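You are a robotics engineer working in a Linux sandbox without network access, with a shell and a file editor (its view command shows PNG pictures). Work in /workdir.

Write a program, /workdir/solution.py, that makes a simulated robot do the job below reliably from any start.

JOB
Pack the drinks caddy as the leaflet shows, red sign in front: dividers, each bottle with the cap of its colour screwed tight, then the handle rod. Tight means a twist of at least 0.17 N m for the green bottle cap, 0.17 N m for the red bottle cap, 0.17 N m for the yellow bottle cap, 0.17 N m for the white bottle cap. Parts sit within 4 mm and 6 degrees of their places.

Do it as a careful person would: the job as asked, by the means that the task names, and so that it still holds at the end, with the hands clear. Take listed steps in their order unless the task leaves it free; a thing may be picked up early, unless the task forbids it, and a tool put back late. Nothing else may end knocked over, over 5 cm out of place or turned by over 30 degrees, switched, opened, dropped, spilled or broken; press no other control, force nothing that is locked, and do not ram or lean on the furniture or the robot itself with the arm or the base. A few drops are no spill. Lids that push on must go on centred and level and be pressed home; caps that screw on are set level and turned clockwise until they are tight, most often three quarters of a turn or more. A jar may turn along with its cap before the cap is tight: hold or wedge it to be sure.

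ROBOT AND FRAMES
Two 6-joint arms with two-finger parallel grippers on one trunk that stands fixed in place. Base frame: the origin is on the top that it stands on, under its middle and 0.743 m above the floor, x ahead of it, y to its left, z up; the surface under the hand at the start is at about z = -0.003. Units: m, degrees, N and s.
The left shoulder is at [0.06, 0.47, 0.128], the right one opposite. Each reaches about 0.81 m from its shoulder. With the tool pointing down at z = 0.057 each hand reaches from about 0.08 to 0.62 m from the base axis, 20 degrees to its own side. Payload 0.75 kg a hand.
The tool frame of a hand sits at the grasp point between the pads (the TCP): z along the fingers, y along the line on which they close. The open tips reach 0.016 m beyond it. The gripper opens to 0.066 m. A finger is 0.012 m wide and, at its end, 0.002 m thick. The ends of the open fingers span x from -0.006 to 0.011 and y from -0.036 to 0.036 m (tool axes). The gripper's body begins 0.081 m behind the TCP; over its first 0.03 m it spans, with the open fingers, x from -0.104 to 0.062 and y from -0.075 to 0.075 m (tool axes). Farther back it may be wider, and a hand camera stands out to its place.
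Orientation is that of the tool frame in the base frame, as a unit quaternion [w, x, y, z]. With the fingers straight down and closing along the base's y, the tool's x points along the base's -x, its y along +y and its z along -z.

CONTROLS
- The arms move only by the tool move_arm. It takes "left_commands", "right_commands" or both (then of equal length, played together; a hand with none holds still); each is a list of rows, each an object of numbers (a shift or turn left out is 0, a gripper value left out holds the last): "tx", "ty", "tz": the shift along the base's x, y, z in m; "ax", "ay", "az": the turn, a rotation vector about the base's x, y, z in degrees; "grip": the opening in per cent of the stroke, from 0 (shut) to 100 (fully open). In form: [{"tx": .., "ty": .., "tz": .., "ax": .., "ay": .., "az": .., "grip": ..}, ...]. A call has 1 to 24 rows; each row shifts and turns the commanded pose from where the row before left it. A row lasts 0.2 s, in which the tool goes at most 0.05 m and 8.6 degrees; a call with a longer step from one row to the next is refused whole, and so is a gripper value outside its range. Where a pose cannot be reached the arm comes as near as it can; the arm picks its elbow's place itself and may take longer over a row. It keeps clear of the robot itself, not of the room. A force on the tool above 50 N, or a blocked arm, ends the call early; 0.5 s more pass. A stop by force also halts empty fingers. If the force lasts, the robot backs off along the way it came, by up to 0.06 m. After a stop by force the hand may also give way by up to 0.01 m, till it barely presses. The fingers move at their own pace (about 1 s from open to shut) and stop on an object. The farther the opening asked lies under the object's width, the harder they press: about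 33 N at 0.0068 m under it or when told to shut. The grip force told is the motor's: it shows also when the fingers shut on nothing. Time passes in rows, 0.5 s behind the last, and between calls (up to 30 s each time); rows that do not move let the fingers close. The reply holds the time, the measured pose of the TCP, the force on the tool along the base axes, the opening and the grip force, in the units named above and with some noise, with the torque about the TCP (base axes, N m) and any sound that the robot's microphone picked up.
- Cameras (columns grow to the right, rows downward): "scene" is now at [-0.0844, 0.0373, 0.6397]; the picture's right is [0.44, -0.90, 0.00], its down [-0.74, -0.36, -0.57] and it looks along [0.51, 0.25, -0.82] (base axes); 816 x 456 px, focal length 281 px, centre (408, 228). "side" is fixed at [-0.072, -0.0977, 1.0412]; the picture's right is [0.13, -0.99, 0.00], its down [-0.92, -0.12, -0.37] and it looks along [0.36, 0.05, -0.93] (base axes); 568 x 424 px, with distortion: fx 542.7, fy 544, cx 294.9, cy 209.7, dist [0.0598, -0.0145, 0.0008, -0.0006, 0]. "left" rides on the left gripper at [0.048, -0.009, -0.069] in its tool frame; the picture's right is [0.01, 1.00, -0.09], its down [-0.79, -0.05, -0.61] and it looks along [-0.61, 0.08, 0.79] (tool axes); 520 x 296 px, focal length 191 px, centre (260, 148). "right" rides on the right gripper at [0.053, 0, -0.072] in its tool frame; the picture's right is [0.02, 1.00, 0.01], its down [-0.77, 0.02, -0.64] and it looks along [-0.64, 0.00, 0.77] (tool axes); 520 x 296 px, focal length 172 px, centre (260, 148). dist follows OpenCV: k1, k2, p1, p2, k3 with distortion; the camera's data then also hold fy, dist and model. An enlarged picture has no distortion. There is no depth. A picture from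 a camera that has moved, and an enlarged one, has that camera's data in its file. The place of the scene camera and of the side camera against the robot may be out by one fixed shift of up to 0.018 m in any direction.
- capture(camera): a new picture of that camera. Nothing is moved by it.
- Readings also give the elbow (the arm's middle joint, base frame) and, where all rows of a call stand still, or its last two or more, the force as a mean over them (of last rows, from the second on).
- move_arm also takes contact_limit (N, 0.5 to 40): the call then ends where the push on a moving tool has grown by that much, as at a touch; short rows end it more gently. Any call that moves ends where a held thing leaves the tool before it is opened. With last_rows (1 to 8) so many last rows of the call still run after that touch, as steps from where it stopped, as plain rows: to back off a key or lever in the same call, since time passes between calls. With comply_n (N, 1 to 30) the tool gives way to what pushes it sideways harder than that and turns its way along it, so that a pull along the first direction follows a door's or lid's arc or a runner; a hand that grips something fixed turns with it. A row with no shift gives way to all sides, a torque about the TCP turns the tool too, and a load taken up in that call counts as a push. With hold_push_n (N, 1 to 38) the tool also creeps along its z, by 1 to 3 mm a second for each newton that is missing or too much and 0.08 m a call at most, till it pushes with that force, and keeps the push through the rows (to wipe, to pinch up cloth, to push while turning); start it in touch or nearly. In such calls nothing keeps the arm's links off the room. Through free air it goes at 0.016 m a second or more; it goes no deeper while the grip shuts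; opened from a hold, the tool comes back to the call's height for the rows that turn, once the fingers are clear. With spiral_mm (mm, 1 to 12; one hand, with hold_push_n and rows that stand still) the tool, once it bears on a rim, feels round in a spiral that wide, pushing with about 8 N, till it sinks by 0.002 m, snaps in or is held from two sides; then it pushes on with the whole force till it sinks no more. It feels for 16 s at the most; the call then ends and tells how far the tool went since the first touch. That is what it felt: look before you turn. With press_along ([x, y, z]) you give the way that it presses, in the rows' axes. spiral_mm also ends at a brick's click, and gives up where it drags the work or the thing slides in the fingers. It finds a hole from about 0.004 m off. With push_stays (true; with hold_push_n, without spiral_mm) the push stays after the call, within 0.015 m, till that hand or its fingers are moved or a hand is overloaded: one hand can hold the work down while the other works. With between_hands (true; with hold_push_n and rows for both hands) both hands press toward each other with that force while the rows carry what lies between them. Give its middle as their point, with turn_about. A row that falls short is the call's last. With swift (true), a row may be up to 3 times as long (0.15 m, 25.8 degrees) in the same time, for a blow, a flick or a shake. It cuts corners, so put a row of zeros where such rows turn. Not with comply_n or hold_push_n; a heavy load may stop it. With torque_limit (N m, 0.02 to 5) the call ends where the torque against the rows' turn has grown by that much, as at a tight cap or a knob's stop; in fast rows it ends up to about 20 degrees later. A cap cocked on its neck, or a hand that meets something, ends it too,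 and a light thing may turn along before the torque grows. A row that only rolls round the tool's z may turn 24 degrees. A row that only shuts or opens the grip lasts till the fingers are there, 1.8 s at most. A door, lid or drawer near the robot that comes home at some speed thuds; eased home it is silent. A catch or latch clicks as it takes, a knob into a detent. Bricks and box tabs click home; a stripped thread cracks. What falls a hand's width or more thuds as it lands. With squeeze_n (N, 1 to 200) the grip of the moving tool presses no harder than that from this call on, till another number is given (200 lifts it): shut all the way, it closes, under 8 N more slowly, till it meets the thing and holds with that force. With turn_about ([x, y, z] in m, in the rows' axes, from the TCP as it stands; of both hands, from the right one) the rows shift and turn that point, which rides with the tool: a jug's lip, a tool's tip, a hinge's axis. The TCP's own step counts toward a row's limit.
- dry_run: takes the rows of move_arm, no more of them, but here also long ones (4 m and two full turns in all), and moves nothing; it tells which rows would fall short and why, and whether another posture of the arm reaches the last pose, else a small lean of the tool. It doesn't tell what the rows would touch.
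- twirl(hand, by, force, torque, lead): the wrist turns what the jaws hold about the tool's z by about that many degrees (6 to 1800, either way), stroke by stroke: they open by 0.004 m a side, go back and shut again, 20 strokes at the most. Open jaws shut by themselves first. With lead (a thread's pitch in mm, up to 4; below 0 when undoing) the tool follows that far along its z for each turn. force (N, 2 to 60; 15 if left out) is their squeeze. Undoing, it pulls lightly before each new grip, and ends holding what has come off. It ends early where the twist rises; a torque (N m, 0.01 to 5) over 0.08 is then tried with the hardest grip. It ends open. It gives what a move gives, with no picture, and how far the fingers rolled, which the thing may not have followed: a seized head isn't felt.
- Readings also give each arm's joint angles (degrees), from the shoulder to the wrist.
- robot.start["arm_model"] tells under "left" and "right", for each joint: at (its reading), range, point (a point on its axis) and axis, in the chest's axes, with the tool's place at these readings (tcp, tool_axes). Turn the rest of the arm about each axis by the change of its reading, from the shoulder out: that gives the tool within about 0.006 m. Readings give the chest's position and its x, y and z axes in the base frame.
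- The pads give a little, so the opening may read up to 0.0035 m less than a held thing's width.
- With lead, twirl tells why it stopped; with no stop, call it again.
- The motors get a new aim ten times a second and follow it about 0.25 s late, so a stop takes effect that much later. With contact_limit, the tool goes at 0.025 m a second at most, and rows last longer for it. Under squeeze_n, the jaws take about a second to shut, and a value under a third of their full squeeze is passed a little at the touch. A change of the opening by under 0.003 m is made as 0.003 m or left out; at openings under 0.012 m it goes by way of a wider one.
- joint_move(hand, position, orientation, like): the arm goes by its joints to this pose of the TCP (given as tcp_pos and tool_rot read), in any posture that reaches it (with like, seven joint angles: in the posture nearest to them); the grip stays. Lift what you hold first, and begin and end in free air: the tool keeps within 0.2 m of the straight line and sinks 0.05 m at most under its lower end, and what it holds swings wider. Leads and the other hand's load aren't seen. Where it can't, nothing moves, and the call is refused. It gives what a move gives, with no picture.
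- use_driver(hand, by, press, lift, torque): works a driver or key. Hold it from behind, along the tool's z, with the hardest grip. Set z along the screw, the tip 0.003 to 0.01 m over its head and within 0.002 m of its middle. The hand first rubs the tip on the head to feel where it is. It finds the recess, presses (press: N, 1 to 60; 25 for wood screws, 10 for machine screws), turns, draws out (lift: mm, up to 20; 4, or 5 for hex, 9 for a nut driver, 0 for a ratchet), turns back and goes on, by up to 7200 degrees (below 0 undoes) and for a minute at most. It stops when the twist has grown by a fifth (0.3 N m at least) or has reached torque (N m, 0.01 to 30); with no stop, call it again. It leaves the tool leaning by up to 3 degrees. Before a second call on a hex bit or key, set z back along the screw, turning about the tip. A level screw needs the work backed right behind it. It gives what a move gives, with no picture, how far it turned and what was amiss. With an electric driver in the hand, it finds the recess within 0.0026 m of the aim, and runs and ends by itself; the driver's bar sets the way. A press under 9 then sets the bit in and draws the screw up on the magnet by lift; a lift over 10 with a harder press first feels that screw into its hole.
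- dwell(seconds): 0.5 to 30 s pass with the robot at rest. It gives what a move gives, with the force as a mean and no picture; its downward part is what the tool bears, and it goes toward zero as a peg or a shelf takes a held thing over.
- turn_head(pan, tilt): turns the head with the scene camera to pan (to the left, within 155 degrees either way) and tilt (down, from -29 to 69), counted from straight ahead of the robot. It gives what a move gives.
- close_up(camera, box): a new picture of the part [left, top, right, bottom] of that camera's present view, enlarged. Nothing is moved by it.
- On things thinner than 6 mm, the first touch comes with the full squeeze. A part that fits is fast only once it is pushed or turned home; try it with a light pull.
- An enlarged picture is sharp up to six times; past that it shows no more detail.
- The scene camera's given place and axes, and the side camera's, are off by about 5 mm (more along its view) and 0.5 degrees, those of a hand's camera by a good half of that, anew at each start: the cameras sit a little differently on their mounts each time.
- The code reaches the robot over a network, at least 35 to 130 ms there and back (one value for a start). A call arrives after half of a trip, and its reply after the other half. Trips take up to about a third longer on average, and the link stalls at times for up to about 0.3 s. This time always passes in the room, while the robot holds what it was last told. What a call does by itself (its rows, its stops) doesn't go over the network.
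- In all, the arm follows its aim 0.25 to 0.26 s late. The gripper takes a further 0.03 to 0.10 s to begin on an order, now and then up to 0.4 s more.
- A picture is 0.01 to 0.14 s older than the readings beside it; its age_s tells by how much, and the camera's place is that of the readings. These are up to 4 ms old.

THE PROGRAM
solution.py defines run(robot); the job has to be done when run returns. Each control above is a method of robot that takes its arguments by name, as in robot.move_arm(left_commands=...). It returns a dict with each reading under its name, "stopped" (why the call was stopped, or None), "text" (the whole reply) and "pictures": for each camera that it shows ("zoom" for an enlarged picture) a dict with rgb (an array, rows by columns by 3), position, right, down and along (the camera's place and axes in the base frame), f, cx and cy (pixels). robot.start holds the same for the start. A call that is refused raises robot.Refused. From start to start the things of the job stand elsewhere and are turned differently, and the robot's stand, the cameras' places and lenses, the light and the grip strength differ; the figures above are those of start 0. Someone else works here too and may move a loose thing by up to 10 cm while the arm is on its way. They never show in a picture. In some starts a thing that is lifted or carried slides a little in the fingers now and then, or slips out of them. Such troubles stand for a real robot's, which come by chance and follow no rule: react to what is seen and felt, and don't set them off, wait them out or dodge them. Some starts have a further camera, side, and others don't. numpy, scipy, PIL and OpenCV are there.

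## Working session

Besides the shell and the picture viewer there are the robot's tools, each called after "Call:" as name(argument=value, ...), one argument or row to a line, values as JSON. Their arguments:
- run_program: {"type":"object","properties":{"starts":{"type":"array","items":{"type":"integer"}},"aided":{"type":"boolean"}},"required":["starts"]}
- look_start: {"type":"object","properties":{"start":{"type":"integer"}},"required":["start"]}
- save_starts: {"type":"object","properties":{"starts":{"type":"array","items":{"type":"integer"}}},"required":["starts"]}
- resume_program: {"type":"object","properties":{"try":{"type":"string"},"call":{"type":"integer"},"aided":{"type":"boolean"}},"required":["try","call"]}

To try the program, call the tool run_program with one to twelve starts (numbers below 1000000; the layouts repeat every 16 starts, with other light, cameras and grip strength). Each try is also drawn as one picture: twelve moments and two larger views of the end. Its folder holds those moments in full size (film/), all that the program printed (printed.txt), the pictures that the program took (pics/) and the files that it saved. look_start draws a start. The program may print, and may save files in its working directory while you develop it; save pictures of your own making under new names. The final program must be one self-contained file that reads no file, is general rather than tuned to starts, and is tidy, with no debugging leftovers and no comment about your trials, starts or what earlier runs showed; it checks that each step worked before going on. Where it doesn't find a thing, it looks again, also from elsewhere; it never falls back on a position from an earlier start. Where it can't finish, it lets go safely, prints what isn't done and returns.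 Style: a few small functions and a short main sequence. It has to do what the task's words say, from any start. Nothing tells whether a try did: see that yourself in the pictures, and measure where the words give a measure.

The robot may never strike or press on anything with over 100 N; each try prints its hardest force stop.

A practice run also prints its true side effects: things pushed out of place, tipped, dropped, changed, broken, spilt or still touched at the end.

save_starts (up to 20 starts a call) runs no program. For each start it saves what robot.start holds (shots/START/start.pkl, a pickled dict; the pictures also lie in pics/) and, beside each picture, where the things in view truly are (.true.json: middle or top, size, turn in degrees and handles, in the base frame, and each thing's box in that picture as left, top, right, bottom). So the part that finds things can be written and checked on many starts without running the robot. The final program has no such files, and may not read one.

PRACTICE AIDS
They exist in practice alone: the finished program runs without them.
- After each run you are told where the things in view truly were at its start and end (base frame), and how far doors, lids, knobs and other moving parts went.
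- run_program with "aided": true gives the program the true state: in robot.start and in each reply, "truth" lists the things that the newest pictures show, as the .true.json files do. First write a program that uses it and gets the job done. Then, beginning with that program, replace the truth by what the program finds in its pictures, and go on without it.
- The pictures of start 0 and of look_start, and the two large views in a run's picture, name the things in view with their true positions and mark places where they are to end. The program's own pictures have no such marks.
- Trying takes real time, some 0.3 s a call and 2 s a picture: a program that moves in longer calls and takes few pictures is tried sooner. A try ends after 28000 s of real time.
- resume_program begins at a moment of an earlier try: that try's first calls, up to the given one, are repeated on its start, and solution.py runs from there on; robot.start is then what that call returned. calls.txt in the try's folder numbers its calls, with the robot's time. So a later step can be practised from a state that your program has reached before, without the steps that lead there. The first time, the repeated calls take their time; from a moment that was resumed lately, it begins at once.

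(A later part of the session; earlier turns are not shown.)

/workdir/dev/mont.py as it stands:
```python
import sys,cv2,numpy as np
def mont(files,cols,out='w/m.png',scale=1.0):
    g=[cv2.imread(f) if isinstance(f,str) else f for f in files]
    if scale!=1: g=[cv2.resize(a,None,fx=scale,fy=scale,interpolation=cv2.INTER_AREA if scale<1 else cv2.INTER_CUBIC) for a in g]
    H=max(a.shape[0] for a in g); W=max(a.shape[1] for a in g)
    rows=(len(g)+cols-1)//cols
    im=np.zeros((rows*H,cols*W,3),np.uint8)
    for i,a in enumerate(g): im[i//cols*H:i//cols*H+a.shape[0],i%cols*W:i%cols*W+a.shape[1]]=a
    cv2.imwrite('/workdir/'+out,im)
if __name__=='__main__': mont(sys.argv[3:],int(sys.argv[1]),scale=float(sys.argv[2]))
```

Call:
run_program(
  starts=[0,1,2,3],
  aided=true,
)

```text
start 0: the program ran to its end; ended at 397 s after 452 calls; force stops 1, the hardest at 50 N; side effects: bottle cane is still touched; picture: runs/018_start0/film.png
truly, at the start (base frame, m): drinks caddy middle [0.231, -0.067, 0.096], turned -118.0 degrees; long pale divider middle [0.345, 0.263, 0.04], turned -127.0 degrees; short dark divider middle [0.341, 0.192, 0.04], turned 177.0 degrees; cane juice bottle middle [0.503, -0.119, 0.065], turned 55.0 degrees; rose drink bottle middle [0.494, -0.048, 0.065], turned -9.0 degrees; turmeric drink bottle middle [0.416, -0.023, 0.065], turned -97.0 degrees; coconut milk bottle middle [0.413, -0.117, 0.065], turned 61.0 degrees; handle rod middle [0.349, 0.334, 0.025], turned 177.0 degrees; green bottle cap middle [0.314, 0.108, 0.016], turned 149.0 degrees; red bottle cap middle [0.423, 0.136, 0.016], turned 68.0 degrees; yellow bottle cap middle [0.364, 0.12, 0.016], turned -163.0 degrees; white bottle cap middle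 [0.254, 0.117, 0.016], turned 6.0 degrees; divider board middle [0.343, 0.228, 0.01], turned -3.0 degrees; bottle tray middle [0.454, -0.08, 0.004], turned -99.0 degrees; packed snack box middle [0.689, 0.19, 0.228], turned -88.0 degrees; packed snack box middle [0.699, 0.188, 0.171], turned -90.0 degrees
truly, at the end (base frame, m): drinks caddy middle [0.181, -0.071, 0.096], turned -104.0 degrees; long pale divider middle [0.18, -0.072, 0.037], turned -95.0 degrees; short dark divider middle [0.184, -0.073, 0.069], turned -11.0 degrees; cane juice bottle middle [0.16, -0.042, 0.171], turned 87.0 degrees; rose drink bottle middle [0.494, -0.048, 0.065], turned -9.0 degrees; turmeric drink bottle middle [0.416, -0.023, 0.065], turned -97.0 degrees; coconut milk bottle middle [0.413, -0.117, 0.065], turned 61.0 degrees; handle rod middle [0.349, 0.335, 0.025], turned 177.0 degrees; green bottle cap middle [0.314, 0.109, 0.016], turned 149.0 degrees; red bottle cap middle [0.423, 0.136, 0.016], turned 68.0 degrees; yellow bottle cap middle [0.364, 0.12, 0.016], turned -163.0 degrees; white bottle cap middle [0.254, 0.117, 0.016], turned 6.0 degrees; divider board middle [0.343, 0.228, 0.01], turned -3.0 degrees; bottle tray middle [0.454, -0.08, 0.004], turned -99.0 degrees
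ion.py", line 560, in move
    raise Trouble(f"the {self.name} arm was stopped: {stopped}")
<run_path>.Trouble: the right arm was stopped: stopped in row 4 (right hand): the force on the tool passed its limit at 50 N (the readings are from after the stop); the commanded pose is now the measured one

start 1: the program ran to its end; ended at 444 s after 431 calls; force stops 0; side effects: none; picture: runs/018_start1/film.png
truly, at the start (base frame, m): drinks caddy middle [0.206, -0.065, 0.099], turned -76.0 degrees; long pale divider middle [0.256, 0.25, 0.041], turned -47.0 degrees; short dark divider middle [0.27, 0.174, 0.041], turned -178.0 degrees; cane juice bottle middle [0.45, -0.132, 0.066], turned -124.0 degrees; rose drink bottle middle [0.432, -0.022, 0.066], turned 8.0 degrees; turmeric drink bottle middle [0.366, -0.117, 0.066], turned 117.0 degrees; coconut milk bottle middle [0.364, -0.042, 0.066], turned -84.0 degrees; handle rod middle [0.263, 0.323, 0.025], turned -178.0 degrees; green bottle cap middle [0.308, 0.107, 0.015], turned 113.0 degrees; red bottle cap middle [0.252, 0.109, 0.015], turned -36.0 degrees; yellow bottle cap middle [0.192, 0.106, 0.015], turned 157.0 degrees; white bottle cap middle [0.374, 0.1, 0.015], turned -162.0 degrees; bottle tray middle [0.406, -0.09, 0.002], turned -82.0 degrees; divider board middle [0.268, 0.211, 0.009], turned 2.0 degrees; packed snack box middle [0.616, 0.211, 0.23], turned -96.0 degrees; packed snack box middle [0.627, 0.208, 0.17], turned -98.0 degrees
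truly, at the end (base frame, m): drinks caddy middle [0.176, -0.054, 0.099], turned -95.0 degrees; long pale divider middle [0.177, -0.053, 0.038], turned -95.0 degrees; short dark divider middle [0.176, -0.053, 0.038], turned -5.0 degrees; cane juice bottle middle [0.151, -0.017, 0.069], turned -95.0 degrees; rose drink bottle middle [0.148, -0.081, 0.069], turned -93.0 degrees; turmeric drink bottle middle [0.208, -0.021, 0.069], turned -96.0 degrees; coconut milk bottle middle [0.2, -0.088, 0.069], turned 86.0 degrees; handle rod middle [0.263, 0.324, 0.025], turned -178.0 degrees; green bottle cap middle [0.308, 0.108, 0.015], turned 113.0 degrees; red bottle cap middle [0.252, 0.11, 0.015], turned -36.0 degrees; yellow bottle cap middle [0.192, 0.107, 0.015], turned 157.0 degrees; white bottle cap middle [0.374, 0.1, 0.015], turned -162.0 degrees; divider board middle [0.268, 0.212, 0.009], turned 2.0 degrees; packed snack box middle [0.617, 0.423, 0.17], turned -86.0 degrees; bottle tray middle [0.406, -0.09, 0.002], turned -82.0 degrees; packed snack box middle [0.616, 0.211, 0.23], turned -96.0 degrees

start 2: the program ran to its end; ended at 246 s after 276 calls; force stops 0; side effects: drinks long is still touched; picture: runs/018_start2/film.png
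truly, at the start (base frame, m): drinks caddy middle [0.189, -0.062, 0.089], turned -85.0 degrees; long pale divider middle [0.262, 0.282, 0.034], turned 177.0 degrees; short dark divider middle [0.264, 0.192, 0.034], turned 74.0 degrees; cane juice bottle middle [0.369, -0.019, 0.058], turned -98.0 degrees; rose drink bottle middle [0.411, -0.107, 0.058], turned -123.0 degrees; turmeric drink bottle middle [0.43, -0.035, 0.058], turned 15.0 degrees; coconut milk bottle middle [0.351, -0.1, 0.058], turned -97.0 degrees; handle rod middle [0.268, 0.336, 0.018], turned 175.0 degrees; green bottle cap middle [0.336, 0.138, 0.01], turned 173.0 degrees; red bottle cap middle [0.164, 0.118, 0.01], turned -10.0 degrees; yellow bottle cap middle [0.221, 0.127, 0.01], turned 142.0 degrees; white bottle cap middle [0.275, 0.122, 0.01], turned -66.0 degrees; divider board middle [0.258, 0.23, 0.004], turned -5.0 degrees; bottle tray middle [0.396, -0.064, -0.003], turned -97.0 degrees; leaflet middle [0.625, -0.197, 0.12], turned -88.0 degrees; packed snack box middle [0.594, 0.236, 0.213], turned -81.0 degrees
truly, at the end (base frame, m): drinks caddy middle [0.13, -0.076, 0.089], turned -77.0 degrees; long pale divider middle [0.178, -0.033, 0.098], turned 95.0 degrees; short dark divider middle [0.264, 0.192, 0.034], turned 74.0 degrees; cane juice bottle middle [0.369, -0.019, 0.058], turned -98.0 degrees; rose drink bottle middle [0.411, -0.107, 0.058], turned -123.0 degrees; turmeric drink bottle middle [0.43, -0.035, 0.058], turned 15.0 degrees; coconut milk bottle middle [0.351, -0.1, 0.058], turned -97.0 degrees; handle rod middle [0.268, 0.336, 0.018], turned 175.0 degrees; green bottle cap middle [0.336, 0.138, 0.01], turned 173.0 degrees; red bottle cap middle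 [0.164, 0.118, 0.01], turned -10.0 degrees; yellow bottle cap middle [0.221, 0.127, 0.01], turned 142.0 degrees; white bottle cap middle [0.275, 0.122, 0.01], turned -66.0 degrees; bottle tray middle [0.396, -0.064, -0.003], turned -97.0 degrees; divider board middle [0.258, 0.23, 0.004], turned -5.0 degrees; red checked towel middle [0.09, -0.693, 0.013], its own corners [[0.183, -0.637, 0.001], [0.119, -0.717, -0.009], [0.001, -0.785, -0.009], [0.121, -0.639, 0.01]], 20% lying open
, mouth, 1, [(0, y) for y in (0, 0, 0.7, -0.7, 0, 1.3, -1.3, 0)])
    ~~~~~^^^^^^^^^^^^^^^^^^^^^^^^^^^^^^^^^^^^^^^^^^^^^^^^^^^^^^^^^^^^^^^^^^^^^^^^^^
  File "solution.py", line 927, in enter
    raise Trouble(f"the {arm.load.name} does not go in")
<run_path>.Trouble: the long divider does not go in

start 3: the program ran to its end; ended at 258 s after 296 calls; force stops 0; side effects: drinks short is still touched; picture: runs/018_start3/film.png
truly, at the start (base frame, m): drinks caddy middle [0.187, -0.064, 0.101], turned -112.0 degrees; long pale divider middle [0.318, 0.244, 0.043], turned -146.0 degrees; short dark divider middle [0.311, 0.169, 0.043], turned 75.0 degrees; cane juice bottle middle [0.458, -0.074, 0.068], turned -7.0 degrees; rose drink bottle middle [0.342, -0.13, 0.068], turned 112.0 degrees; turmeric drink bottle middle [0.363, -0.047, 0.068], turned -143.0 degrees; coconut milk bottle middle [0.428, -0.15, 0.068], turned 130.0 degrees; handle rod middle [0.31, 0.316, 0.027], turned 175.0 degrees; green bottle cap middle [0.391, 0.135, 0.017], turned -135.0 degrees; red bottle cap middle [0.207, 0.113, 0.017], turned 113.0 degrees; yellow bottle cap middle [0.267, 0.074, 0.017], turned 172.0 degrees; white bottle cap middle [0.321, 0.09, 0.017],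 turned 0.0 degrees; divider board middle [0.301, 0.204, 0.011], turned -5.0 degrees; packed snack box middle [0.643, 0.174, 0.22], turned -92.0 degrees; bottle tray middle [0.403, -0.091, 0.004], turned -99.0 degrees; packed snack box middle [0.654, 0.171, 0.168], turned -95.0 degrees
truly, at the end (base frame, m): drinks caddy middle [0.19, -0.028, 0.101], turned -89.0 degrees; long pale divider middle [0.19, -0.028, 0.04], turned 91.0 degrees; short dark divider middle [0.187, -0.027, 0.097], turned 1.0 degrees; cane juice bottle middle [0.458, -0.074, 0.068], turned -7.0 degrees; rose drink bottle middle [0.342, -0.13, 0.068], turned 112.0 degrees; turmeric drink bottle middle [0.363, -0.047, 0.068], turned -143.0 degrees; coconut milk bottle middle [0.428, -0.15, 0.068], turned 130.0 degrees; handle rod middle [0.31, 0.316, 0.027], turned 175.0 degrees; green bottle cap middle [0.391, 0.135, 0.017], turned -135.0 degrees; red bottle cap middle [0.207, 0.113, 0.017], turned 113.0 degrees; yellow bottle cap middle [0.267, 0.074, 0.017], turned 172.0 degrees; white bottle cap middle [0.321, 0.09, 0.017], turned 0.0 degrees; bottle tray middle [0.403, -0.091, 0.004], turned -99.0 degrees; divider board middle [0.301, 0.204, 0.011], turned -5.0 degrees
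 mouth, 1, [(0, y) for y in (0, 0, 0.7, -0.7, 0, 1.3, -1.3, 0)])
    ~~~~~^^^^^^^^^^^^^^^^^^^^^^^^^^^^^^^^^^^^^^^^^^^^^^^^^^^^^^^^^^^^^^^^^^^^^^^^^^
  File "solution.py", line 927, in enter
    raise Trouble(f"the {arm.load.name} does not go in")
<run_path>.Trouble: the short divider does not go in
```

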